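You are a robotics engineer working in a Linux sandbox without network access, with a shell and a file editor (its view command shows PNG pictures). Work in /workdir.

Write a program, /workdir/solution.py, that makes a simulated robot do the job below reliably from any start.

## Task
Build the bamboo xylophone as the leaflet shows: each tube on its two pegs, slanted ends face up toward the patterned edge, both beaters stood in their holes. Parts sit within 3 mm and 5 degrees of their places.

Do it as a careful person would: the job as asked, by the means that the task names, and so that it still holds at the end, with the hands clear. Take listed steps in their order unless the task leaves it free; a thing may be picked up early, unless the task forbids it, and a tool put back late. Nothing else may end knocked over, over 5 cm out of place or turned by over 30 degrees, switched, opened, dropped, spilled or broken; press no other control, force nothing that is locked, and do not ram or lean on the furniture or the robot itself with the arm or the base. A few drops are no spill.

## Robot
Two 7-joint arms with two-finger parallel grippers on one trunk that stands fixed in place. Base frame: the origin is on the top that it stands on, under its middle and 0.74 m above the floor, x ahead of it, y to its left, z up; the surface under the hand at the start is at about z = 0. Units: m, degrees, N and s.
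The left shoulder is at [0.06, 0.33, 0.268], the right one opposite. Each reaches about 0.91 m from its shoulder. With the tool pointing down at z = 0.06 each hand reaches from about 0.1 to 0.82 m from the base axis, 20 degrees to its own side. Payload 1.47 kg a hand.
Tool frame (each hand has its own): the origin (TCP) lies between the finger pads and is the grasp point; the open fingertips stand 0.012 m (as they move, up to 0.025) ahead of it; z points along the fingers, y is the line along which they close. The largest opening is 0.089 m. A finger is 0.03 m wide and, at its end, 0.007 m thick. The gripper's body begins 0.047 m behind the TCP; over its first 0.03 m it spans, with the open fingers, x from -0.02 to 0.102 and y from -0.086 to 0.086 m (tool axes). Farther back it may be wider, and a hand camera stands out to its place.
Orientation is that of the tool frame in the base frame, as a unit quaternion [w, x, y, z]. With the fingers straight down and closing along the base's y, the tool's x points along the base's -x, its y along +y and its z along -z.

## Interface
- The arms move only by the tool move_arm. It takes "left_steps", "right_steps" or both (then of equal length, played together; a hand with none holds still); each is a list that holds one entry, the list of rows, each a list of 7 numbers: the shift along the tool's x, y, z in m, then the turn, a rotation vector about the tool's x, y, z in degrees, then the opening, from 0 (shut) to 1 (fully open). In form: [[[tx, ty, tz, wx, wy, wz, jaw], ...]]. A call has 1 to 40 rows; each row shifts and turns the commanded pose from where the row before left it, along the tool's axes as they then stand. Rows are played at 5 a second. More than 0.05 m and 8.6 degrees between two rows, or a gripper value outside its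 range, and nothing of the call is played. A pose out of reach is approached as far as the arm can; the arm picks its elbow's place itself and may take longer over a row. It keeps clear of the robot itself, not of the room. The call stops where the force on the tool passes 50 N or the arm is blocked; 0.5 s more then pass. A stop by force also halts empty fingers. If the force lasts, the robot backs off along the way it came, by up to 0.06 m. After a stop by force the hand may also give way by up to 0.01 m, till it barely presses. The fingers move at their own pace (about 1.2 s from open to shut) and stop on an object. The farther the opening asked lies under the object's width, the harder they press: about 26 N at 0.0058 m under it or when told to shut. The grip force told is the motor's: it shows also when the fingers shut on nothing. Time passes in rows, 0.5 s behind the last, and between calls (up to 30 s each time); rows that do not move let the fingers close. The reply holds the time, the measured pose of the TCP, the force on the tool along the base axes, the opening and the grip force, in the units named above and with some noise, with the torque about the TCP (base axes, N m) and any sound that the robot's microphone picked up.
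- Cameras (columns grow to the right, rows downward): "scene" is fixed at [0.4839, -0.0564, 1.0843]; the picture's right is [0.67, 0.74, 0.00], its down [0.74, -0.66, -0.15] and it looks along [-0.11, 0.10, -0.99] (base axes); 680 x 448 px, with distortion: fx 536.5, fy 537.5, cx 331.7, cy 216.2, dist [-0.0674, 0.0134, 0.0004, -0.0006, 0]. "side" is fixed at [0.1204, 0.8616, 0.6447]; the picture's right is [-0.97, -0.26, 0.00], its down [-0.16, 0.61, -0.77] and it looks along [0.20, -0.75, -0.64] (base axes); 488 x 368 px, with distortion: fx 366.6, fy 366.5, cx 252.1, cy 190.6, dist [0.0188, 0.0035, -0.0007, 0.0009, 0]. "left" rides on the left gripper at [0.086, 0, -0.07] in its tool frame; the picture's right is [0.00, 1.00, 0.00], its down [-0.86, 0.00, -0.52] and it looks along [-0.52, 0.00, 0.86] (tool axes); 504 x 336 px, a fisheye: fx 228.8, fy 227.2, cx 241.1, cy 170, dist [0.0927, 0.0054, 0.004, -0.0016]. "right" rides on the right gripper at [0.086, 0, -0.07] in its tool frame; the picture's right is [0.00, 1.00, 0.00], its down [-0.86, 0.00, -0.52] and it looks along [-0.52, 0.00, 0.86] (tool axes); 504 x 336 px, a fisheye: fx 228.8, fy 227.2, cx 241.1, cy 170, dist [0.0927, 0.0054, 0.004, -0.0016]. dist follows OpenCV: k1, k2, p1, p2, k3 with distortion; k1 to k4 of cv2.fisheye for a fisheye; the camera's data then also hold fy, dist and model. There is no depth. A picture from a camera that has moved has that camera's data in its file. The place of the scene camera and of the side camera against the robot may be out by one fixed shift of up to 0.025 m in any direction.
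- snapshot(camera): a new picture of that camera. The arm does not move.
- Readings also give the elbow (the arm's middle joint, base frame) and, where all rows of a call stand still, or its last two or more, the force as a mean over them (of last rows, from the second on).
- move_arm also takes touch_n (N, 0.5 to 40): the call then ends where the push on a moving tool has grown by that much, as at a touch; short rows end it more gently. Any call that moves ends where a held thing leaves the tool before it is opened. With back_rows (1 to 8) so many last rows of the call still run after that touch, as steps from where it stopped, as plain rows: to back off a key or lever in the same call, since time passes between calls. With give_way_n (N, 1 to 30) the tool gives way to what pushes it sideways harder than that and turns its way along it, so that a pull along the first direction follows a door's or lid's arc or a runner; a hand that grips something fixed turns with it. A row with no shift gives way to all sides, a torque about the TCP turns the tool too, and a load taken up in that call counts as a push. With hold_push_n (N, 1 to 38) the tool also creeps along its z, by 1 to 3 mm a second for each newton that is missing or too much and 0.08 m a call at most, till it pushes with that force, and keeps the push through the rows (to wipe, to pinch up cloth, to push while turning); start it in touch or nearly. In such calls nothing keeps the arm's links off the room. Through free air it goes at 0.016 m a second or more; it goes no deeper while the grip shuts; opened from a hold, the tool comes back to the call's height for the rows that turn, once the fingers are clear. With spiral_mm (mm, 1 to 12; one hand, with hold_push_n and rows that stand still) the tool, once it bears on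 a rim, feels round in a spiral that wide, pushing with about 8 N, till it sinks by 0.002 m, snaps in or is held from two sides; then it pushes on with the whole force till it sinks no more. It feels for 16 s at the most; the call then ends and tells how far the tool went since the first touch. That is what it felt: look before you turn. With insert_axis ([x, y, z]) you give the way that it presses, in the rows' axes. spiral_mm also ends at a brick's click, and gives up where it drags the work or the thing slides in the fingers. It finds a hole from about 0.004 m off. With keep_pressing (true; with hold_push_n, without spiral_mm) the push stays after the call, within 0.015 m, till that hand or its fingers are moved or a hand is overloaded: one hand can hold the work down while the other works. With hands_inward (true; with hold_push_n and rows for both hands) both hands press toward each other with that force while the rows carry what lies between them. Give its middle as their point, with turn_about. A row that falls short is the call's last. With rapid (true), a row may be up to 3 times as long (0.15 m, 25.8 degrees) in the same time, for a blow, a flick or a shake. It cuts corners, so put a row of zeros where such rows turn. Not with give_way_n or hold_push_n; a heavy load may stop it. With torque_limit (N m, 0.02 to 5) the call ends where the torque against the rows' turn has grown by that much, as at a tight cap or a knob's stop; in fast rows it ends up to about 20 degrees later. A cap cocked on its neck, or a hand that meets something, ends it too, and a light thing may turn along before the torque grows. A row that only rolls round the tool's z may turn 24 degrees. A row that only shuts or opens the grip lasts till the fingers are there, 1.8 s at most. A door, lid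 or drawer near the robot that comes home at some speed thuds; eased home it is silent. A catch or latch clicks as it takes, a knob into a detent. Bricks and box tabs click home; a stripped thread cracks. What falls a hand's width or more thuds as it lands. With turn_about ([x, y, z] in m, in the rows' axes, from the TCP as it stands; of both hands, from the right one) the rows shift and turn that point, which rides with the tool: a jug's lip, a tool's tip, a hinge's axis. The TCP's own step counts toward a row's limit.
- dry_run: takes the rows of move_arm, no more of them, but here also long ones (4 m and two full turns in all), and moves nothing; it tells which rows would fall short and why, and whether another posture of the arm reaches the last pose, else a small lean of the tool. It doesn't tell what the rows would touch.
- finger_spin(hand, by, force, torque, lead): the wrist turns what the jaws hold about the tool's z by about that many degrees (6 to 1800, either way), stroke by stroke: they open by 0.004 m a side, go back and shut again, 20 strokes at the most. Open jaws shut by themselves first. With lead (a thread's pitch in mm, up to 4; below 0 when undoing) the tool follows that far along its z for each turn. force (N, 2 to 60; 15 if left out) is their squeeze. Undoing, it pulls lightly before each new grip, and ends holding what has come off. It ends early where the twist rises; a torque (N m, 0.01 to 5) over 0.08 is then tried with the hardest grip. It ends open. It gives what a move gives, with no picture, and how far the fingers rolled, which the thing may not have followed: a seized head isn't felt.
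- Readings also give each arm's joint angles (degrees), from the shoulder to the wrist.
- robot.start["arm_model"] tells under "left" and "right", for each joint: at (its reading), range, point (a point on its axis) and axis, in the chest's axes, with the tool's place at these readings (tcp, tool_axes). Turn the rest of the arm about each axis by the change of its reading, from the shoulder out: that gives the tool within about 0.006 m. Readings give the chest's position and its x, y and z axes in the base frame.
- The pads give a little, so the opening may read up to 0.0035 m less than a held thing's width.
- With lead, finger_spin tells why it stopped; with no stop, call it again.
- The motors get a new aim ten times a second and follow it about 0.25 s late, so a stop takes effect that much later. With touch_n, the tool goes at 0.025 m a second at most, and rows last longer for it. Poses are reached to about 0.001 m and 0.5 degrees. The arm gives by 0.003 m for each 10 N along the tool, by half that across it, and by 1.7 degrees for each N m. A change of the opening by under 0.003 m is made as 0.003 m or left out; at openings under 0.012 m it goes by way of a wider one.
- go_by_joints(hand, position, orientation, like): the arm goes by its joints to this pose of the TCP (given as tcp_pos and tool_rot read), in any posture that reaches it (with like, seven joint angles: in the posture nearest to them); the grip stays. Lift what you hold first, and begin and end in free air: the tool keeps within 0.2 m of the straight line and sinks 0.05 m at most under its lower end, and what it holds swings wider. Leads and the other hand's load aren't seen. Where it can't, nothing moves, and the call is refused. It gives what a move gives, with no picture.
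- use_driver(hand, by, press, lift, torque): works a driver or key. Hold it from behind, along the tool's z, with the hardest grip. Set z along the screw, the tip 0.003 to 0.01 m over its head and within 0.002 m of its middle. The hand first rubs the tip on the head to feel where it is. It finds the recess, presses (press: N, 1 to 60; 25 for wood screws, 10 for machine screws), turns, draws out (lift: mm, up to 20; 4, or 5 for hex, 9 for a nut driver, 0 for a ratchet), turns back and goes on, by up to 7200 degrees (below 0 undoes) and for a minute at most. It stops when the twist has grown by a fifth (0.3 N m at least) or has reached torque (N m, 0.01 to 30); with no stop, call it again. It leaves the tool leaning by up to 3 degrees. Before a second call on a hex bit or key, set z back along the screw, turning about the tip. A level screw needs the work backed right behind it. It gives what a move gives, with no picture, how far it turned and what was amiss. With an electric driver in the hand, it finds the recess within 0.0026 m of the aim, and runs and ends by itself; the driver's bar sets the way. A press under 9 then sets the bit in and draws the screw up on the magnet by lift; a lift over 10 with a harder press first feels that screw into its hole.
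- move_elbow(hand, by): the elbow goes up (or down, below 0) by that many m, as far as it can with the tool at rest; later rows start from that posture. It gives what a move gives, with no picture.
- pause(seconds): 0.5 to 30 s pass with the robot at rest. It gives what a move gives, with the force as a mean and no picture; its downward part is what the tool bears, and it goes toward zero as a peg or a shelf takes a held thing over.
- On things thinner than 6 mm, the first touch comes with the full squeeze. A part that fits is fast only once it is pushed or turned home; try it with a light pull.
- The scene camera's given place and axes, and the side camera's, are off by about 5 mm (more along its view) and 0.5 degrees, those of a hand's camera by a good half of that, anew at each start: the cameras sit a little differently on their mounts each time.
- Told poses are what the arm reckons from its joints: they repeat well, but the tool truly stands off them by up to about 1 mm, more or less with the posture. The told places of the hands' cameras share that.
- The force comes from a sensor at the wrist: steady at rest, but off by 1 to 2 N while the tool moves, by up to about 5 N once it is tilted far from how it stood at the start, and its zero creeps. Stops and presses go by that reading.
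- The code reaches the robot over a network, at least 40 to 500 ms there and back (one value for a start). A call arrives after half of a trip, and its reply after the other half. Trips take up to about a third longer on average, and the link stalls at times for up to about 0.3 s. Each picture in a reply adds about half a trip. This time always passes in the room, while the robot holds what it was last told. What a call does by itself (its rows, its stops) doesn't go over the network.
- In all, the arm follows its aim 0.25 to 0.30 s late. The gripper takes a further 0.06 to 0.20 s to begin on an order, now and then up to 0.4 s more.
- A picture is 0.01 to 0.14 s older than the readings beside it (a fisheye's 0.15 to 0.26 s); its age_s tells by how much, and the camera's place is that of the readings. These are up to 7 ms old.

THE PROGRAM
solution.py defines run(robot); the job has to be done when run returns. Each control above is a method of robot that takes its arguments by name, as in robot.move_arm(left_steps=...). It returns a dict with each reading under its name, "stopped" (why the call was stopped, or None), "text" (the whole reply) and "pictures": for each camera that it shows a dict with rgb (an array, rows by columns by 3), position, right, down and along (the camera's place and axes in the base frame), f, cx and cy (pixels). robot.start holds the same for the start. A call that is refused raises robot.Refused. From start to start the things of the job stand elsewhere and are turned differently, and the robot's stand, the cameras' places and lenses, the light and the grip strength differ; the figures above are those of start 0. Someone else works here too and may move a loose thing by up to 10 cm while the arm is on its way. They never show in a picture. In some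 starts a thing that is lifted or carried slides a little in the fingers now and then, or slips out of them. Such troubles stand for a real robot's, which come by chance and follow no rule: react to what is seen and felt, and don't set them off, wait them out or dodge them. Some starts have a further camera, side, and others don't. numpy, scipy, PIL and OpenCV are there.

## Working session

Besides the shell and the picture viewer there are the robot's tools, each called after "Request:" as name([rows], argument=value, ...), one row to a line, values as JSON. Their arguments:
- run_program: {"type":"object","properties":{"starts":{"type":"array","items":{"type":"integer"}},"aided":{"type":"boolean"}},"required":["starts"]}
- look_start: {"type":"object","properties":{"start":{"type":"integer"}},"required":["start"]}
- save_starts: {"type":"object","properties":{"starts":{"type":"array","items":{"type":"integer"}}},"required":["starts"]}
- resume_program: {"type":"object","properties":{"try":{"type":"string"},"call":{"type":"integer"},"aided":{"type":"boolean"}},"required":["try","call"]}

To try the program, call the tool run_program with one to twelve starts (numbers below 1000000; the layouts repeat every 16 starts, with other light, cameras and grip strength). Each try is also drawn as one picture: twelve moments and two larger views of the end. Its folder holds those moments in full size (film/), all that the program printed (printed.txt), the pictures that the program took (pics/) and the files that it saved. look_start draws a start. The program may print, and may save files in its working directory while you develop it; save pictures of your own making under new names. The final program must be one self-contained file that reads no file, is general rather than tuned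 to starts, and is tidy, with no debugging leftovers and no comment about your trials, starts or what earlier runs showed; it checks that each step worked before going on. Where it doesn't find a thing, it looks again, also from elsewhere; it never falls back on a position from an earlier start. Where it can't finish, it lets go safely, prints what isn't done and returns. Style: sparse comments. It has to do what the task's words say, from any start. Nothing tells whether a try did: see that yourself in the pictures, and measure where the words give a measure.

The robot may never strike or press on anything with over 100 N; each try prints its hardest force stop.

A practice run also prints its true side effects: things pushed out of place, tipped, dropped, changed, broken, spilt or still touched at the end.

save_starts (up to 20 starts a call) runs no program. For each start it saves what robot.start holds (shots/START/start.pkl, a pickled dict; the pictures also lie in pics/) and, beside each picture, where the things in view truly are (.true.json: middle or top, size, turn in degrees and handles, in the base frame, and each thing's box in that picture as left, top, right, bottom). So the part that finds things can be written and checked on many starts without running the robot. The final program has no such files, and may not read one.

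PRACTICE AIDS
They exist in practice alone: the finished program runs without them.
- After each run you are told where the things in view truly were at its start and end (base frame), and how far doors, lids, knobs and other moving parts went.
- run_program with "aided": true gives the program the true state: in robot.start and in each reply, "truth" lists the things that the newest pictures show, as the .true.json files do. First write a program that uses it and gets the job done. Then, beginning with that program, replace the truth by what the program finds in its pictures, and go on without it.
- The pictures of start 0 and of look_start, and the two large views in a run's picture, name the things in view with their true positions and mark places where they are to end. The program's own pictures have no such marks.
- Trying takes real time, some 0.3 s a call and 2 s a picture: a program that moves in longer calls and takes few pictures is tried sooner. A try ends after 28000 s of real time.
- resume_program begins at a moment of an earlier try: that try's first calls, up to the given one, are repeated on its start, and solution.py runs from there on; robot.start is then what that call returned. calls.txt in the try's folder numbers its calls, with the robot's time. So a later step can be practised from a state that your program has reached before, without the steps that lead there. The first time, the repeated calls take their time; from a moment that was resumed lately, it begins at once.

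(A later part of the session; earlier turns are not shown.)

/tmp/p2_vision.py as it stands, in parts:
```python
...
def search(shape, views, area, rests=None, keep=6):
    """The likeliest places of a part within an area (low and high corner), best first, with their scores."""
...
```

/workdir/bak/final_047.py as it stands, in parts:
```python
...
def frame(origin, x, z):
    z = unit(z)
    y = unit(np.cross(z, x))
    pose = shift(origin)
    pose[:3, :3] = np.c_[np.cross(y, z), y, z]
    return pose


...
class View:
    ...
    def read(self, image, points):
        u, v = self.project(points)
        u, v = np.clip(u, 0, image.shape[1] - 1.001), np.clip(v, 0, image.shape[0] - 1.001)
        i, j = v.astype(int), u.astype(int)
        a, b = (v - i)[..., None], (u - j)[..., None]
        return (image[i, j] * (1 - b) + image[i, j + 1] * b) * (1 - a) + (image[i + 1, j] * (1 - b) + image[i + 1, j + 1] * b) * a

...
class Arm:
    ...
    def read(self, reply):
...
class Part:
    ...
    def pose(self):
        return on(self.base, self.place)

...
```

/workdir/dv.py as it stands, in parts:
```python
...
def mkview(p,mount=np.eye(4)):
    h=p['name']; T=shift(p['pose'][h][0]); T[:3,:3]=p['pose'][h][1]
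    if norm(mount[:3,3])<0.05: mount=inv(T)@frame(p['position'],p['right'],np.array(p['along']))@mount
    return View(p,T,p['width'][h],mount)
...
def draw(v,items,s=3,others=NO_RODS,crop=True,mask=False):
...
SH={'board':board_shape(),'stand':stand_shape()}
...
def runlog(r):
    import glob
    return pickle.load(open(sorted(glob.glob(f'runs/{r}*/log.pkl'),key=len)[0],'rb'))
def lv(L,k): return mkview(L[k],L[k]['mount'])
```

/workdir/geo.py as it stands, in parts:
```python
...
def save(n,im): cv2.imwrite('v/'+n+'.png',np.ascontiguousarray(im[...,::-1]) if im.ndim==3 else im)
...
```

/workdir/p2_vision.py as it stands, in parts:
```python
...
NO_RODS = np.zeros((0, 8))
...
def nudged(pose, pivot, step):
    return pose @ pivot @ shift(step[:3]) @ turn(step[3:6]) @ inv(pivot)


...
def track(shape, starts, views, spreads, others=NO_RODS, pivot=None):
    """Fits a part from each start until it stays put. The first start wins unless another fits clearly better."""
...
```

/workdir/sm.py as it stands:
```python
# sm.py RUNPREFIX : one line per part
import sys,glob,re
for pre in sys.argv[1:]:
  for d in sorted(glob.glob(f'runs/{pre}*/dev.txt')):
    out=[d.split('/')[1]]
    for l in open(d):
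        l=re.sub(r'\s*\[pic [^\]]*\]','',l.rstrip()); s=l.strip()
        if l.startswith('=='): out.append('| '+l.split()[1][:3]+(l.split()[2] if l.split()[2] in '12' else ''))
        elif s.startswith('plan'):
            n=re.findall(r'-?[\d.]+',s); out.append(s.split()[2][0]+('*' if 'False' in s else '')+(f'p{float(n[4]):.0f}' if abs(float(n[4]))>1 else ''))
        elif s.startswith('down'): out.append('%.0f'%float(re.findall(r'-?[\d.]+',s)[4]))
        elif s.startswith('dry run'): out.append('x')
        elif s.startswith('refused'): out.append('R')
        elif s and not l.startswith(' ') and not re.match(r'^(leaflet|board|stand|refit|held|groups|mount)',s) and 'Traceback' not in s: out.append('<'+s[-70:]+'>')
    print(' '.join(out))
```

```bash
cd /workdir && cat > e61.py <<'E'
import json,glob,sys,numpy as np
from PIL import Image
src=open('bak/final_047.py').read(); exec(src)
np.set_printoptions(precision=2,suppress=True,linewidth=170)
def show(pose): return np.r_[pose[:3, 3] * 1000, Rotation.from_matrix(pose[:3, :3]).as_euler('ZYX', degrees=True)]
NOM=frame([0.086,0,-0.07],[0,1,0],np.array([-0.52,0,0.86]))
def load(run):
    out=[]
    for f in sorted(glob.glob(f'runs/{run}/pics/*.json'),key=lambda f:int(f.split('/')[-1].split('_')[0])):
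        n=f.split('/')[-1][:-5]
        if n.startswith('000'): continue
        p=json.load(open(f)); p['rgb']=np.array(Image.open(f[:-4]+'png').convert('RGB')); p['name']=n
        p['cam']=frame(p['position'],p['right'],np.array(p['along'])); p['tool']=p['cam']@inv(NOM)
        out.append(p)
    return out
if __name__=='__main__':
    P=load(sys.argv[1])
    calls=[l.split() for l in open(f'runs/{sys.argv[1]}/calls.txt')]
    snaps=[c for c in calls if c[-1]=='snapshot']
    for k,(p,c) in enumerate(zip(P,snaps)):
        if int(sys.argv[2])<=k<int(sys.argv[3]): print(k,p['name'],c[0],c[1],show(p['tool']))
E
python3 e61.py 047_start104 28 66; grep -n "leaflet" runs/048_start104/dev.txt | cut -c1-200; python3 sm.py 048
```

```text
28 148_right 122 246.3 [ 363.99 -260.89  121.44   91.65   -0.11  179.  ]
29 156_right 129 255.8 [ 364.75 -260.82  126.67   91.67    0.05 -179.95]
30 162_right 134 272.8 [445.1  109.96 117.63 -96.03  -0.18 179.58]
31 165_right 137 277.3 [460.4  110.12 108.   -96.06   0.07 179.85]
32 169_right 141 284.7 [460.04 109.96  91.43 -96.07   0.02 179.87]
33 174_right 145 290.9 [460.31 109.24 141.1  -96.06  -0.   179.86]
34 184_left 154 308.5 [211.16 469.38 108.38 -16.01  30.   179.99]
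35 187_left 157 313.6 [ 208.75  470.34   62.31  -15.99   29.39 -179.97]
36 195_left 164 323.6 [ 209.24  470.3    67.72  -15.96   29.4  -179.97]
37 199_left 168 333.4 [ 432.9    11.62  124.48    0.51   29.43 -179.52]
38 202_left 171 337.3 [ 427.21    3.77  118.73   11.83   27.17 -157.24]
39 207_left 175 343.0 [ 427.16    2.71  111.3    12.73   26.97 -155.36]
40 210_left 178 347.3 [ 427.77    3.7   126.56   12.73   26.95 -155.37]
41 213_left 181 351.1 [ 427.71    2.55  117.29   14.92   25.75 -150.86]
42 217_left 185 357.2 [ 428.2     1.83  107.12   14.72   25.57 -151.33]
43 221_left 188 361.4 [ 428.14    2.27  126.24   14.12   25.99 -151.58]
44 224_left 191 365.1 [ 426.81    2.39  117.82   13.99   26.24 -152.93]
45 228_left 195 371.1 [ 426.04    3.26  107.83   13.     26.61 -155.15]
46 231_left 198 375.5 [ 426.27    2.9   126.67   13.23   26.74 -154.73]
47 235_left 201 379.1 [ 427.56    3.13  117.73   13.21   26.77 -154.73]
48 239_left 205 384.5 [ 431.14    2.06  111.94   13.82   25.91 -153.47]
49 242_left 208 388.5 [ 431.05    2.26  127.19   13.82   25.88 -153.47]
50 245_left 211 392.4 [ 429.46   -1.8   115.76   18.53   22.79 -141.58]
51 250_left 215 397.7 [ 424.5    -5.53  107.83   17.43   15.54 -135.74]
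52 253_left 218 401.8 [ 424.31   -5.04  119.18   18.12   15.21 -135.27]
53 256_left 221 406.5 [ 433.96   12.8   115.98    1.99   29.94 -178.61]
54 260_left 225 411.8 [ 433.76   15.05  110.36    1.96   29.93 -178.61]
55 263_left 228 415.8 [ 433.54   13.93  124.36    1.52   30.61 -178.49]
56 267_left 231 419.4 [ 433.66   13.22  116.1     0.91   30.22 -179.62]
57 271_left 235 424.5 [ 430.68   13.11  110.45    1.16   30.5  -179.15]
58 274_left 238 428.5 [ 431.18   12.63  125.05    1.15   30.5  -179.15]
59 277_left 241 432.0 [ 433.71   12.15  115.77    0.82   30.04 -178.84]
60 281_left 245 440.1 [ 435.69   12.73   90.39    0.41   30.11 -179.66]
61 286_left 249 446.0 [ 435.89   12.63  140.      0.41   30.11 -179.66]
62 294_left 257 457.9 [219.5  -46.33 103.95 -92.31   0.03 179.95]
63 297_left 260 462.9 [ 219.91  -46.38   58.52  -92.28   -0.32 -179.75]
64 305_left 267 472.8 [ 220.5   -46.15   64.21  -92.57   -0.46 -179.94]
65 309_left 271 481.2 [ 421.47   40.66  130.      0.49   -0.14 -179.02]
3:   leaflet 0.8 [564.65 479.54   0.   -90.23   0.     0.  ]
4:   leaflet 0.69 [ 551.29 -279.32    0.     89.72    0.      0.  ]
5:   leaflet 0.46 [555.68 922.38   0.    90.51   0.     0.  ]
048_start104 | tre1 r 0 | tre2 r 1 | pin lp30 3 | pur l 1 | blu r x rp15 x rp-15 1 | tea l 0 | gre l 0 | yel r -0 | ora l -0 | red l -0 | bea1 l -0 <the beater 1 leans> | bea1 l 0 | bea2 lp-15 0 <The xylophone is built.>
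```

```bash
cd /workdir && python3 - <<'E'
from PIL import Image,ImageDraw
fs=['187','195','199','202','207','213','245','250','253','256','260','281']
o=Image.new('RGB',(4*400,3*336))
for k,f in enumerate(fs):
    i=Image.open(f'runs/047_start104/pics/{f}_left.png').convert('RGB').crop((141,100,341,268)).resize((400,336),Image.LANCZOS)
    ImageDraw.Draw(i).text((4,4),f,fill=(255,255,0))
    o.paste(i,((k%4)*400,(k//4)*336))
o.save('v/o.png')
E
grep -n "== pink" -A 32 runs/048_start104/dev.txt | cut -c1-220
```

```text
63:== pink tube 286.7 124.8
64-   options 36 24
65-   plan True left [ 12.65  -0.    23.41  -0.    30.   180.  ] 3.84 [-27.43 -32.31   4.61 123.82 -17.51 111.22 -43.  ] [ 8.91 34.31 30.69 92.58  0.57 81.95 39.47] height 0.19
66-   [pic 34 c154 t=305]   check pink tube [-1.41 -0.53 -0.64 -0.07 -0.62  1.33] [0.87 0.91 0.87] [-1.5  -0.12 -0.64]
67-   [pic 35 c157 t=310]   check pink tube [ 0.19 -0.26  0.48  0.1   0.28 -0.37] [0.83 0.91 0.84] [ 0.11 -0.3   0.48]
68-   at pick [-0.02  0.23  0.6  -0.02 -0.24 -0.08] [0.1 0.2 0.1]
69-   gripped 0.0181 [0.3 0.3 0. ] [-0.07  0.23  0.51 -0.02 -0.24 -0.08]
70-   [pic 36 c164 t=320]   held [ 0.04  0.09 -0.16 -0.33 -0.03  0.59] [0.4  0.58 0.93] 0.0181
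71-   [pic 37 c168 t=330]   held [-0.16  0.03  0.14  0.08 -0.13 -0.96] [0.4  0.37 0.89] 0.0181
72-   base board 2 [-0.47 -0.35 -1.21  0.04  0.2  -0.2 ] [0.76 0.67 0.73]
73-   align [ 0.08  0.75 36.29  0.09  0.14  0.84]
74-   [pic 38 c171 t=334]   held [-0.14  0.04 -0.07  0.04  0.2  -0.12] [0.4  0.37 0.93] 0.0181
75-   base board 2 [ 0.56  0.62  1.06  0.12 -0.17  0.13] [0.76 0.73 0.9 ]
76-   align [-0.31 -0.08 26.15 -0.01 -0.19 -0.05]
77-   down 0.0 0.0 [-0.43  0.34  2.99] [ 0.   0.1 -0.2] stopped in row 18 (left hand): the force on the tool changed by as much as was a
78-   [pic 39 c175 t=342]   held [-0.88  0.03 -1.26  0.16  0.72 -0.81] [0.57 0.32 0.93] 0.0181
79-   is at [ 0.65  0.21  1.89  0.15 -0.92  0.76]
80-   [pic 40 c179 t=347]   base board 3 [ 0.11  0.42 -0.23  0.02  0.04 -0.02] [0.84 0.72 0.79]
81-   base board 0 [-0.36 -0.08  0.22  0.04 -0.06  0.09] [0.9  0.91 0.  ]
82-   check pink tube [ 0.24  0.46  0.42  0.16 -0.54  0.54] [0.87 0.7  0.91] [0.23 0.46 0.42]
83-== purple tube 295.8 347.3
84-   options 40 40
85-   plan True left [  0.   -0.   19.3  -0.    0.  180. ] 0.32 [ 68.82 -13.03  -1.45 107.33  -0.35  85.74 -25.  ] [ 57.12   6.35 -18.8  127.36   3.17  46.41  36.86] height 0.13
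86-   [pic 41 c187 t=359]   check purple tube [ 0.18  0.66 -0.36 -0.16 -0.47 -0.33] [0.91 0.91 0.93] [ 0.65 -0.21 -0.36]
87-   [pic 42 c190 t=364]   check purple tube [-0.01 -0.02  0.23  0.09 -0.15 -0.21] [0.9  0.91 0.93] [-0.02  0.01  0.23]
88-   at pick [ 0.    0.48  0.23 -0.07 -0.08 -0.15] [0.3 0.1 0. ]
89-   gripped 0.0181 [0.4 0.3 0.1] [ 0.    0.48  0.13 -0.07 -0.08 -0.15]
90-   [pic 43 c197 t=374]   held [ 0.    0.17 -0.07 -0.01 -0.26  0.26] [0.92 0.83 0.93] 0.0181
91-   [pic 44 c201 t=383]   held [-0.14  0.1   0.1   0.09  0.23  0.12] [0.92 0.91 0.91] 0.0181
92-   base board 3 [ 0.42 -0.31  0.12 -0.16  0.11 -0.11] [0.82 0.72 0.91]
93-   align [ 0.07 -0.27 35.35  0.1   0.06 -0.06]
94-   [pic 45 c204 t=386]   held [-0.03  0.02  0.05  0.03  0.02 -0.02] [0.89 0.91 0.93] 0.0181
95-   base board 3 [-0.13 -0.18  0.04  0.   -0.02  0.02] [0.82 0.75 0.95]
```

View /workdir/v/o.png

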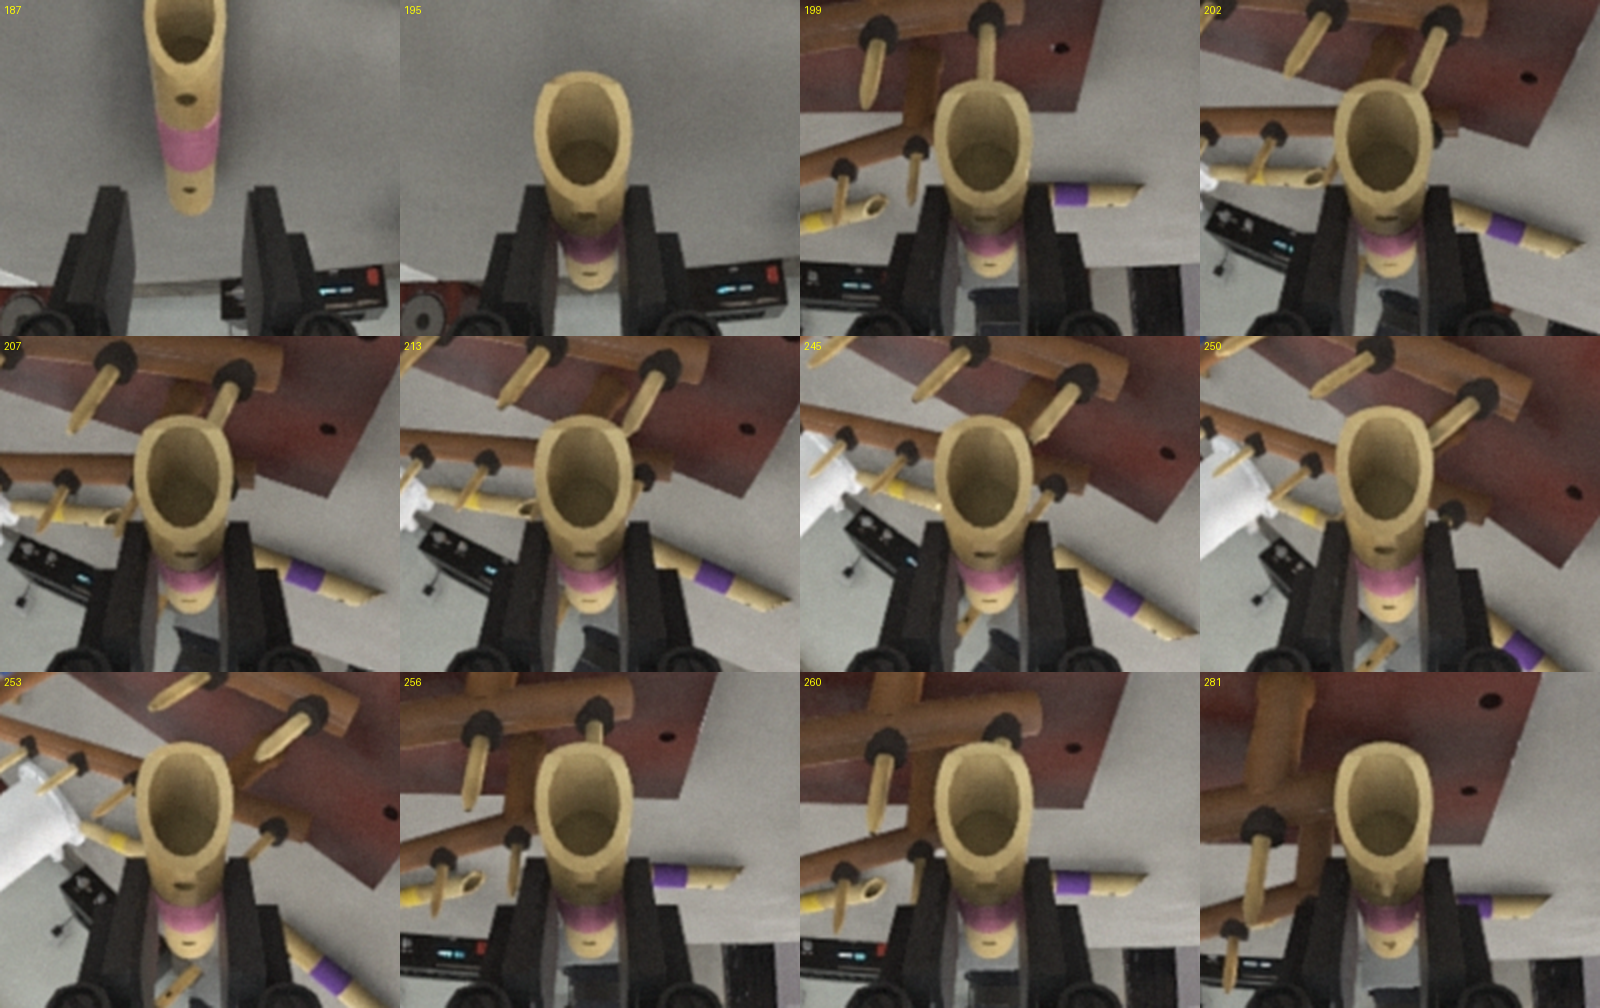

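```bash
cd /workdir && cat dv.py; cat e58.py; cat e59.py
```

```text
import pickle, numpy as np, cv2
exec(open('p1_geom.py').read()); exec(open('p2_vision.py').read())
from geo import save, sheet, gam
np.set_printoptions(precision=2,suppress=True,linewidth=170)
def mkview(p,mount=np.eye(4)):
    h=p['name']; T=shift(p['pose'][h][0]); T[:3,:3]=p['pose'][h][1]
    if norm(mount[:3,3])<0.05: mount=inv(T)@frame(p['position'],p['right'],np.array(p['along']))@mount
    return View(p,T,p['width'][h],mount)
def show(pose): return np.r_[pose[:3,3]*1000,Rotation.from_matrix(pose[:3,:3]).as_euler('ZYX',degrees=True)]
def draw(v,items,s=3,others=NO_RODS,crop=True,mask=False):
    im=gam(np.clip(v.rgb*130,0,255).astype(np.uint8))
    if mask: im=(im*(0.6+0.4*v.mask[...,None])).astype(np.uint8)
    im=cv2.resize(im,None,fx=s,fy=s,interpolation=cv2.INTER_CUBIC); U=[]
    for sh,pose in items:
        P,N,C,G=v.outline(sh,pose,others)
        if not len(P): continue
        off,px=v.edges(P,N,C,2)
        u,w=v.project(P); u=(u+.5)*s-.5; w=(w+.5)*s-.5; U.append(np.c_[u,w])
        for a,b,o in zip(u,w,off):
            cv2.circle(im,(int(round(a)),int(round(b))),1,(255,0,0) if np.isnan(o) else (0,255,0) if abs(o)<0.9 else (0,0,255),-1)
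    if crop and U:
        U=np.vstack(U); a=np.maximum(U.min(0)-25,0).astype(int); b=(U.max(0)+25).astype(int); im=im[a[1]:b[1],a[0]:b[0]]
    return np.ascontiguousarray(im)
SH={'board':board_shape(),'stand':stand_shape()}
for k in range(2): SH[f'trestle {k+1}']=trestle_shape(); SH[f'beater {k+1}']=beater_shape()
for k in range(8): SH[f'{NAMES[k]} tube']=tube_shape(k)
def runlog(r):
    import glob
    return pickle.load(open(sorted(glob.glob(f'runs/{r}*/log.pkl'),key=len)[0],'rb'))
def lv(L,k): return mkview(L[k],L[k]['mount'])
import re,glob,numpy as np
np.set_printoptions(precision=2,suppress=True,linewidth=170)
rows=[]
for f in sorted(glob.glob('runs/039*/dev.txt')+glob.glob('runs/04[035]*/dev.txt')):
    cur=None;seq=[]
    for line in open(f):
        if line.startswith('=='):
            if len(seq)>=3: rows.append((f[5:16],seq))
            cur='beater' in line; seq=[]
        m=re.search(r'held \[([^\]]*)\] \[([^\]]*)\]',line)
        if cur and m: seq.append(np.r_[np.array(m.group(1).split(),float),np.array(m.group(2).split(),float)])
    if len(seq)>=3: rows.append((f[5:16],seq))
print(len(rows))
for n,s in rows:
    if abs(s[0][4])>1.5 and s[0][8]>0.3 or abs(s[1][4])>3 or abs(s[2][4])>3: print(n,*[ (round(x[3],1),round(x[4],1),x[6:]) for x in s[:3]])
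A=np.array([s[1] for n,s in rows]); B=np.array([s[2] for n,s in rows])
for M in (A,B): print(np.percentile(M[:,6],[0,2,5,10,50]),np.percentile(M[:,8],[0,2,5,10,50]))
import re,glob,numpy as np
np.set_printoptions(precision=2,suppress=True,linewidth=170)
conf=[];far=[]
for f in sorted(glob.glob('runs/03[5789]*/dev.txt')+glob.glob('runs/04[035]*/dev.txt')):
    if 'start84' in f: continue
    cur='';lines=open(f).read().split('\n');n=0
    for i,line in enumerate(lines):
        if line.startswith('=='): cur=line[3:12]; n=0
        m=re.search(r'held \[([^\]]*)\] \[([^\]]*)\]',line)
        if m:
            v=np.array(m.group(1).split(),float); n+=1
            if 'beater' not in cur and (abs(v[4])>2.5 or abs(v[0])>2.5 or abs(v[2])>2.5): print(f[5:16],cur,n,v,m.group(2))
        m=re.search(r'check (\w+ tube) \[([^\]]*)\] \[([^\]]*)\]',line)
        if m and any('is at' in l for l in lines[i-3:i]):
            v=np.array(m.group(2).split(),float)
            if abs(v[3])<90: conf.append(np.array(m.group(3).split(),float))
    for line in lines[-14:]:
        m=re.search(r'check (\w+ tube) \[([^\]]*)\] \[([^\]]*)\]',line)
        if m: far.append(np.array(m.group(3).split(),float))
for M in (conf,far):
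    M=np.array(M); print(len(M),np.percentile(M[:,0],[0,.5,1,5,50]),np.percentile(M[:,2],[0,.5,1,2,5,50]))
```

```bash
cd /workdir && cat > e62.py <<'E'
import re,glob,numpy as np
np.set_printoptions(precision=2,suppress=True,linewidth=170)
rows=[]
for f in sorted(glob.glob('runs/03[5789]*/dev.txt')+glob.glob('runs/04[03568]*/dev.txt')):
    cur='';lines=open(f).read().split('\n');n=0;pitch=0
    for i,line in enumerate(lines):
        if line.startswith('=='): cur=line[3:12]; n=0
        m=re.search(r'plan \w+ \w+ \[([^\]]*)\]',line)
        if m: g=np.array(m.group(1).split(),float)
        m=re.search(r'held \[([^\]]*)\] \[([^\]]*)\]',line)
        if m:
            v=np.array(m.group(1).split(),float); fo=np.array(m.group(2).split(),float); n+=1
            rows.append((f[5:16],cur,n,g,v,fo))
for kind in ('tube','trestle','beater'):
    R=[r for r in rows if (kind in r[1] if kind!='tube' else not('trestle' in r[1] or 'beater' in r[1]))]
    V=abs(np.array([r[4] for r in R])); print(kind,len(R)); print(np.percentile(V,[50,90,99,99.8,100],axis=0))
    if kind=='tube':
        for r in R:
            if abs(r[4][5])>3 or abs(r[4][3])>1.2: print(*r)
        import collections
        D=collections.defaultdict(list)
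        for r in R: D[(int(round(r[3][4])),int(abs(r[3][3])>90))].append(r[5])
        for k in sorted(D): print(k,len(D[k]),np.percentile(D[k],[2,50],axis=0).ravel())
E
python3 e62.py
```

```text
tube 2920
[[0.06 0.04 0.07 0.03 0.07 0.21]
 [0.37 0.19 0.42 0.17 0.28 0.7 ]
 [0.96 0.44 1.92 0.51 0.98 2.26]
 [1.64 0.72 2.72 1.24 3.48 6.15]
 [4.85 1.41 4.74 1.74 7.75 8.95]]
035_start36 purple tu 1 [-12.65  -3.36  23.88 175.41  29.68 170.78] [ 0.33  0.02  0.04 -1.11  0.01  7.22] [0.65 0.84 0.9 ]
035_start37 purple tu 1 [-12.65   0.    23.41 180.    30.   180.  ] [-1.19  0.47  1.26  0.18  0.38 -3.31] [0.71 0.   0.9 ]
035_start38 pink tube 6 [-12.65   0.    23.41 180.    30.   180.  ] [ 0.35 -0.1  -0.11 -0.14 -0.21  8.95] [0.55 0.   0.9 ]
039_start40 green tub 2 [   0.     -2.78   19.81    0.      0.   -172.  ] [-0.1   0.16  1.33  0.02  0.49 -5.59] [0.83 0.91 0.93]
040_start40 pink tube 1 [  6.55   3.2   22.8   -2.14  14.85 171.72] [-0.43 -0.23  0.34 -1.11 -0.3   5.1 ] [0.87 0.91 0.91]
040_start52 purple tu 1 [-12.65  -3.36  23.88 175.41  29.68 170.78] [ 1.94  0.2   1.14 -0.4  -2.61  4.48] [0.31 0.53 0.62]
040_start52 purple tu 2 [-12.65  -3.36  23.88 175.41  29.68 170.78] [ 2.07 -1.41  1.56 -1.71 -3.93 -2.78] [0.35 0.84 0.48]
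040_start52 purple tu 3 [-12.65  -3.36  23.88 175.41  29.68 170.78] [-4.85  0.79 -1.64  1.32  6.72  6.09] [0.6 0.  0.9]
040_start52 purple tu 4 [-12.65  -3.36  23.88 175.41  29.68 170.78] [ 2.09 -0.04  0.4   0.19 -2.01 -3.7 ] [0.25 0.74 0.61]
040_start53 purple tu 1 [ -6.55  -3.2   22.8  177.86  14.85 171.72] [ 0.84 -0.07 -0.43 -0.81 -0.67  4.18] [0.81 0.91 0.76]
043_start62 yellow tu 1 [ -6.55  -3.2   22.8  177.86  14.85 171.72] [-0.07 -0.38 -0.23 -1.42 -0.25  1.91] [0.89 0.91 0.76]
043_start68 purple tu 1 [-12.65  -3.36  23.88 175.41  29.68 170.78] [ 0.64 -0.17  0.45 -0.52 -0.03  6.44] [0.59 0.84 0.9 ]
045_start70 pink tube 5 [-12.65   0.    23.41 180.    30.   180.  ] [-0.51  0.02 -1.07 -0.07  0.7  -4.33] [0.33 0.21 0.9 ]
045_start70 pink tube 6 [-12.65   0.    23.41 180.    30.   180.  ] [ 0.54  0.03 -0.25 -0.05 -0.14  4.45] [0.47 0.47 0.87]
045_start71 purple tu 1 [  12.65    3.36   23.88  175.41  -29.68 -170.78] [ 0.15  0.25 -0.15 -1.74 -0.25 -3.37] [0.93 0.91 0.9 ]
045_start73 purple tu 4 [-12.65   0.    23.41 180.    30.   180.  ] [ 0.87 -1.14  0.79 -1.29 -1.67 -3.22] [0.5  0.53 0.62]
045_start84 purple tu 1 [-12.65  -3.36  23.88 175.41  29.68 170.78] [ 0.4  -0.02  0.23 -0.28 -0.09  6.61] [0.71 0.84 0.9 ]
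046_start84 purple tu 1 [-12.65  -3.36  23.88 175.41  29.68 170.78] [ 0.4  -0.44  0.61 -0.22 -0.04  7.26] [0.69 0.84 0.83]
046_start84 green tub 2 [  -0.      2.78   19.81 -180.      0.   -172.  ] [-0.2   0.02  0.32 -0.1   0.04 -4.04] [0.85 0.91 0.7 ]
046_start85 purple tu 1 [ -6.55  -3.2   22.8  177.86  14.85 171.72] [ 0.25 -0.28 -0.12 -1.42 -0.51  3.66] [0.87 0.91 0.62]
046_start86 pink tube 1 [-12.65   0.    23.41 180.    30.   180.  ] [ 0.64  1.32  0.74  1.23 -0.73  3.03] [0.58 0.68 0.73]
046_start86 pink tube 2 [-12.65   0.    23.41 180.    30.   180.  ] [-0.89 -1.05  0.07 -1.22  0.63 -4.13] [0.58 0.37 0.9 ]
046_start92 pink tube 1 [   0.     -2.78   19.81    0.      0.   -172.  ] [-0.01  0.    0.91 -0.25 -0.17 -6.68] [0.91 0.91 0.94]
(-30, 1) 4 [0.93 0.83 0.77 0.93 0.91 0.8 ]
(-15, 0) 29 [0.81 0.89 0.8  0.92 0.91 0.91]
(-15, 1) 60 [0.85 0.84 0.65 0.92 0.91 0.73]
(0, 0) 724 [0.72 0.83 0.71 0.92 0.91 0.91]
(0, 1) 1426 [0.78 0.83 0.36 0.9  0.91 0.82]
(15, 0) 109 [0.71 0.77 0.82 0.9  0.91 0.93]
(15, 1) 330 [0.77 0.66 0.61 0.88 0.91 0.8 ]
(30, 0) 47 [0.   0.21 0.52 0.5  0.68 0.93]
(30, 1) 191 [0.32 0.   0.61 0.58 0.67 0.87]
trestle 740
[[ 0.07  0.07  0.12  0.07  0.09  0.18]
 [ 0.32  0.21  0.45  0.29  0.3   0.58]
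 [ 0.66  0.45  2.84  0.55  3.34  1.09]
 [ 0.93  0.52 13.51  0.62  5.88  1.26]
 [ 1.2   0.71 16.14  2.67  7.52  1.35]]
beater 3611
[[ 0.04  0.07  0.    0.03  0.24  0.02]
 [ 0.22  0.22  0.    0.24  1.28  0.24]
 [ 0.65  0.45  0.01  1.02  4.29  1.05]
 [ 1.33  0.58  0.79  1.88  8.35  1.99]
 [ 7.35  1.94  0.84  2.26 14.79  2.79]]
```

```bash
cd /workdir && cat > e63.py <<'E'
from dv import *
import json
from PIL import Image
L=runlog('048_start104')
p=dict(L[37]); v=lv(L,37)
sh=SH['pink tube']; pose=v.tool@p['holding']
print(show(p['holding']))
ims=[draw(v,[(sh,pose)],6)]
q=dict(p); q['rgb']=np.array(Image.open('runs/047_start104/pics/199_left.png').convert('RGB'))
v2=mkview(q,p['mount'])
pivot=np.eye(4)
slides=[(0,)*6]+[(x,0,z,0,pitch,0) for x,z,pitch in product((0.004,-0.004),(0,-0.005),(4,-4,11,-11))]
for s in slides:
    r,found=track(sh,[nudged(pose,pivot,np.array(s,float))],[v2],(1.5,0.7,1.5,8,2,1),NO_RODS,pivot)
    print(s,show(inv(pose)@r),found,round(found[0]*(1+found[2])+found[1],2))
    if s==slides[0]: ims.append(draw(v2,[(sh,r)],6))
    if abs(show(inv(pose)@r)[5])>15 and len(ims)<4: ims.append(draw(v2,[(sh,r)],6))
h=max(i.shape[0] for i in ims)
Image.fromarray(np.hstack([np.pad(i,((0,h-i.shape[0]),(0,4),(0,0))) for i in ims])).save('v/o.png')
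E
python3 e63.py
```

```text
[  0.92   0.05  26.16   0.44  30.22 179.1 ]
(0, 0, 0, 0, 0, 0) [ 0.47 -0.07 -1.57  0.32 -3.29  1.26] [0.25 0.   0.91] 0.48
(0.004, 0, 0, 0, 4, 0) [ 0.47 -0.07 -1.57  0.32 -3.29  1.26] [0.25 0.   0.91] 0.48
(0.004, 0, 0, 0, -4, 0) [ 0.52 -0.07 -1.55  0.32 -3.29  1.26] [0.25 0.   0.91] 0.48
(0.004, 0, 0, 0, 11, 0) [ 3.32 -0.9   0.07  0.24 13.62  5.13] [0.14 0.34 0.07] 0.49
(0.004, 0, 0, 0, -11, 0) [ 4.31 -0.23  2.94  0.14 -7.24  1.18] [0.   0.   0.39] 0.0
(0.004, 0, -0.005, 0, 4, 0) [ 8.5  -0.47 -3.62 -0.02  0.52 -6.09] [0.28 0.37 0.33] 0.74
(0.004, 0, -0.005, 0, -4, 0) [ 0.49 -0.07 -1.56  0.32 -3.29  1.27] [0.25 0.   0.91] 0.48
(0.004, 0, -0.005, 0, 11, 0) [  3.3   -0.56  -5.22  -0.17   1.14 -18.6 ] [0.32 0.37 0.31] 0.78
(0.004, 0, -0.005, 0, -11, 0) [  4.58  -0.39  -7.69   0.5  -12.9   -2.93] [0.   0.   0.65] 0.0
(-0.004, 0, 0, 0, 4, 0) [ 0.4  -0.06 -1.61  0.32 -3.28  1.33] [0.25 0.   0.91] 0.48
(-0.004, 0, 0, 0, -4, 0) [ 0.41 -0.06 -1.6   0.32 -3.28  1.31] [0.25 0.   0.91] 0.48
(-0.004, 0, 0, 0, 11, 0) [ 0.36 -0.06 -1.63  0.32 -3.28  1.32] [0.25 0.   0.91] 0.48
(-0.004, 0, 0, 0, -11, 0) [-3.35 -0.59  2.45 -0.32 -8.3   9.36] [0.   0.   0.48] 0.0
(-0.004, 0, -0.005, 0, 4, 0) [ 0.38 -0.06 -1.62  0.33 -3.28  1.31] [0.25 0.   0.91] 0.48
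(-0.004, 0, -0.005, 0, -4, 0) [ 0.37 -0.06 -1.62  0.33 -3.28  1.35] [0.25 0.   0.91] 0.48
(-0.004, 0, -0.005, 0, 11, 0) [-4.2  -1.75 -4.37  1.1  11.06  4.69] [0.21 0.31 0.09] 0.55
(-0.004, 0, -0.005, 0, -11, 0) [ 0.46 -0.07 -1.58  0.32 -3.29  1.27] [0.25 0.   0.91] 0.48
```

View /workdir/v/o.png

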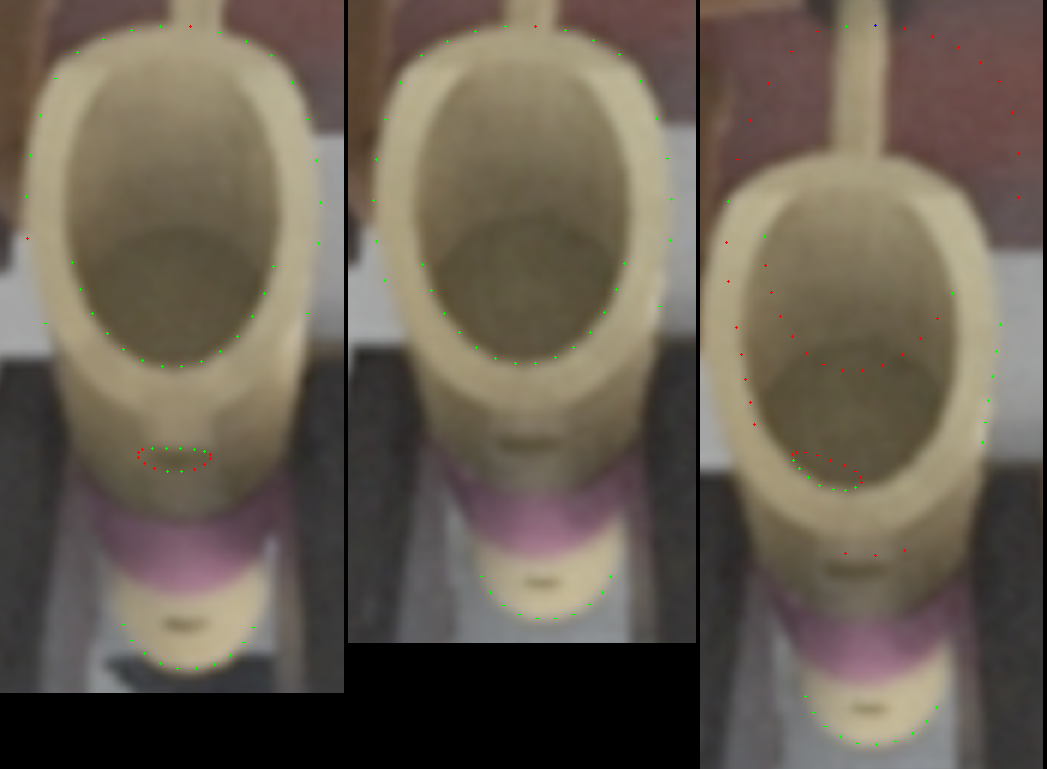

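```bash
cd /workdir && nproc; python3 e61.py 047_start97 70 112; python3 e61.py 047_start101 36 70
```

```text
2
70 361_right 323 483.0 [292.99 222.02  58.56   5.1    0.04 179.98]
71 368_right 330 491.2 [295.26 222.32  63.21   5.1    0.07 179.97]
72 372_right 334 498.8 [254.31  61.19 160.17 -77.55  -0.23 178.81]
73 376_right 337 504.0 [ 246.82   66.57  146.01  -79.51   -3.12 -151.31]
74 380_right 341 508.4 [ 247.23   60.2   142.23  -75.86    5.34 -143.97]
75 383_right 344 511.6 [ 245.35   59.7   155.49  -75.98    5.41 -144.05]
76 386_right 347 514.8 [ 245.1    58.39  145.25  -74.97    5.81 -143.76]
77 395_right 356 528.8 [ 290.95  -37.39  375.01   89.92  -31.15 -179.76]
78 399_right 359 532.0 [ 490.51 -257.56  375.33   89.91  -31.11  179.95]
79 402_right 362 535.5 [ 471.43 -556.34  375.66   90.04  -31.07 -179.84]
80 407_left 367 546.3 [290.08  38.13 376.07 -89.82 -30.91 179.92]
81 410_left 370 550.3 [489.79 256.78 376.19 -89.84 -30.88 179.99]
82 413_left 373 553.8 [470.16 556.29 376.09 -90.15 -30.87 179.97]
83 418_left 377 560.1 [ 251.08   61.8   370.06 -179.87   -0.1  -179.84]
84 421_left 380 562.6 [ 251.49   62.43  275.36 -179.86   -0.09 -179.85]
85 427_left 386 569.6 [ 252.1    62.35  370.1     0.11   -0.   -179.91]
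86 430_left 389 572.1 [ 252.49   62.38  275.71    0.1     0.   -179.89]
87 437_right 396 586.8 [ 279.79  -20.02  369.42 -179.92   -0.25 -179.97]
88 441_right 399 589.8 [ 279.69  -19.51  215.13 -179.92   -0.25 -179.98]
89 447_right 405 597.2 [ 280.23  -19.54  369.56    0.15   -0.03 -179.85]
90 450_right 408 600.1 [ 280.12  -20.18  214.88    0.16   -0.01 -179.87]
91 464_left 421 632.3 [ 272.66  -91.25  127.01  -86.28   34.53 -173.83]
92 467_left 424 636.4 [ 275.39  -65.55   89.22  -86.32   34.53 -173.86]
93 474_left 431 644.1 [ 274.64  -68.91   92.91  -85.68   34.77 -173.55]
94 478_left 435 649.7 [ 229.6  -209.04   70.06  -88.84  -15.51 -179.35]
95 484_left 440 657.7 [ 229.49 -208.27   84.04  -88.82  -15.52 -179.33]
96 491_left 447 666.1 [ 229.47 -179.67  103.11  -89.62    0.6   179.87]
97 494_left 450 670.1 [ 228.94 -180.49   59.18  -89.62    0.58  179.85]
98 501_left 457 678.0 [ 229.13 -180.75   64.53  -89.62    0.62  179.84]
99 505_left 461 683.9 [ 253.3    61.57  162.22  -77.86    0.14 -179.9 ]
100 508_left 464 686.5 [254.32  61.07 153.6  -77.84   0.4  179.7 ]
101 513_left 468 693.7 [254.11  60.64 126.5  -77.85   0.46 179.69]
102 517_left 472 698.1 [253.81  61.17 175.93 -77.85   0.48 179.69]
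103 525_left 480 707.5 [281.18 402.23 109.44  -9.32  14.83 179.98]
104 528_left 483 711.6 [280.98 402.34  62.64  -9.33  14.83 179.97]
105 535_left 490 719.5 [280.94 402.    67.21  -9.32  14.87 179.94]
106 539_left 494 726.1 [228.78  48.4  172.12 -77.42  14.93 180.  ]
107 542_left 497 729.1 [228.77  47.26 164.24 -77.62  14.77 179.26]
108 547_left 501 736.0 [228.79  46.62 137.77 -77.63  14.84 179.28]
109 551_left 505 741.0 [229.25  46.01 187.75 -77.62  14.83 179.26]
110 564_left 518 766.2 [ 302.3   335.95  109.08   -5.2    14.8  -179.92]
111 568_left 521 770.5 [ 302.31  334.86   63.07   -5.2    14.79 -179.92]
36 201_left 169 332.7 [289.43 326.48  63.    -8.81   0.47 179.86]
37 205_left 173 341.1 [ 531.79  -22.38  120.65  -96.33   -0.03 -179.91]
38 208_left 176 344.9 [531.31 -22.27 112.03 -96.33   0.15 179.52]
39 213_left 180 353.7 [531.82 -21.72  85.1  -96.32   0.2  179.53]
40 217_left 184 360.0 [531.6  -21.42 135.1  -96.31   0.2  179.52]
41 226_left 192 378.9 [ 117.41 -229.95  107.31   18.66   29.81 -179.96]
42 229_left 195 384.1 [ 117.02 -230.18   61.55   18.68   29.83 -179.94]
43 237_left 202 394.3 [ 116.09 -230.27   66.27   18.67   30.31 -180.  ]
44 245_left 210 399.6 [ 116.09 -230.27   66.27   18.67   30.31 -180.  ]
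45 249_left 214 403.8 [ 116.34 -231.17   65.74   20.16   30.78 -177.1 ]
46 254_left 219 413.4 [ 116.94 -234.96   82.04   20.74   30.74 -175.92]
47 262_right 226 430.7 [ 289.89  -37.36  374.98   89.88  -30.73 -179.89]
48 265_right 229 435.2 [ 490.05 -257.12  375.58   90.08  -31.19  179.76]
49 268_right 232 439.8 [ 469.71 -556.07  375.33   90.22  -31.11 -179.97]
50 274_left 237 452.9 [ 290.05   37.35  375.71  -89.8   -30.84 -179.93]
51 277_left 240 457.2 [490.53 257.72 376.32 -89.97 -30.97 179.96]
52 280_left 243 461.9 [470.44 557.   375.65 -90.19 -31.09 179.93]
53 287_left 249 480.6 [ 105.74 -218.72  106.57   16.17   14.44  171.69]
54 290_left 252 485.9 [ 107.02 -225.61   61.82   16.16   14.98  171.7 ]
55 298_left 259 495.8 [ 106.44 -226.01   66.48   16.16   14.96  171.69]
56 302_left 263 508.2 [504.09 -25.97 133.44 -96.76  14.84 173.89]
57 305_left 266 511.9 [503.69 -25.38 125.21 -96.76  14.82 173.89]
58 309_left 270 519.8 [503.49 -25.58 101.81 -96.77  14.82 173.88]
59 314_left 274 525.7 [508.09 -26.08 151.93 -96.76  14.83 173.89]
60 322_left 282 538.0 [329.23 221.65 105.01  -1.68   0.   179.94]
61 325_left 285 543.1 [328.7  220.95  59.74  -1.67   0.03 179.95]
62 333_left 292 553.4 [328.3  220.52  64.64  -1.65   0.03 179.95]
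63 337_left 296 563.2 [475.51 -16.45 138.72 -95.99  -0.32 179.9 ]
64 340_left 299 567.0 [474.98 -16.36 129.59 -96.49   0.13 179.7 ]
65 344_left 303 575.8 [475.31 -16.8  102.54 -96.49   0.1  179.72]
66 349_left 307 581.6 [475.31 -16.2  152.74 -96.5    0.1  179.72]
67 357_left 315 593.7 [ 281.75  448.89  107.75  -11.75   14.61 -179.96]
68 360_left 318 599.1 [280.47 448.24  61.12 -11.82  15.15 179.73]
69 367_left 325 609.2 [ 279.79  448.29   66.17  -11.97   15.18 -179.94]
```

```bash
cd /workdir && python3 - <<'E'
from PIL import Image,ImageDraw
fs=[('97','361_right'),('97','368_right'),('97','372_right'),('97','376_right'),('97','380_right'),('97','383_right'),('97','386_right'),('97','421_left'),('101','237_left'),('101','245_left'),('101','249_left'),('101','254_left')]
o=Image.new('RGB',(4*420,3*336))
for k,(s,f) in enumerate(fs):
    i=Image.open(f'runs/047_start{s}/pics/{f}.png').convert('RGB').crop((71,0,411,272)).resize((420,336),Image.LANCZOS)
    ImageDraw.Draw(i).text((4,4),s+' '+f,fill=(255,255,0))
    o.paste(i,((k%4)*420,(k//4)*336))
o.save('v/o.png')
E
```

```text
(no output)
```

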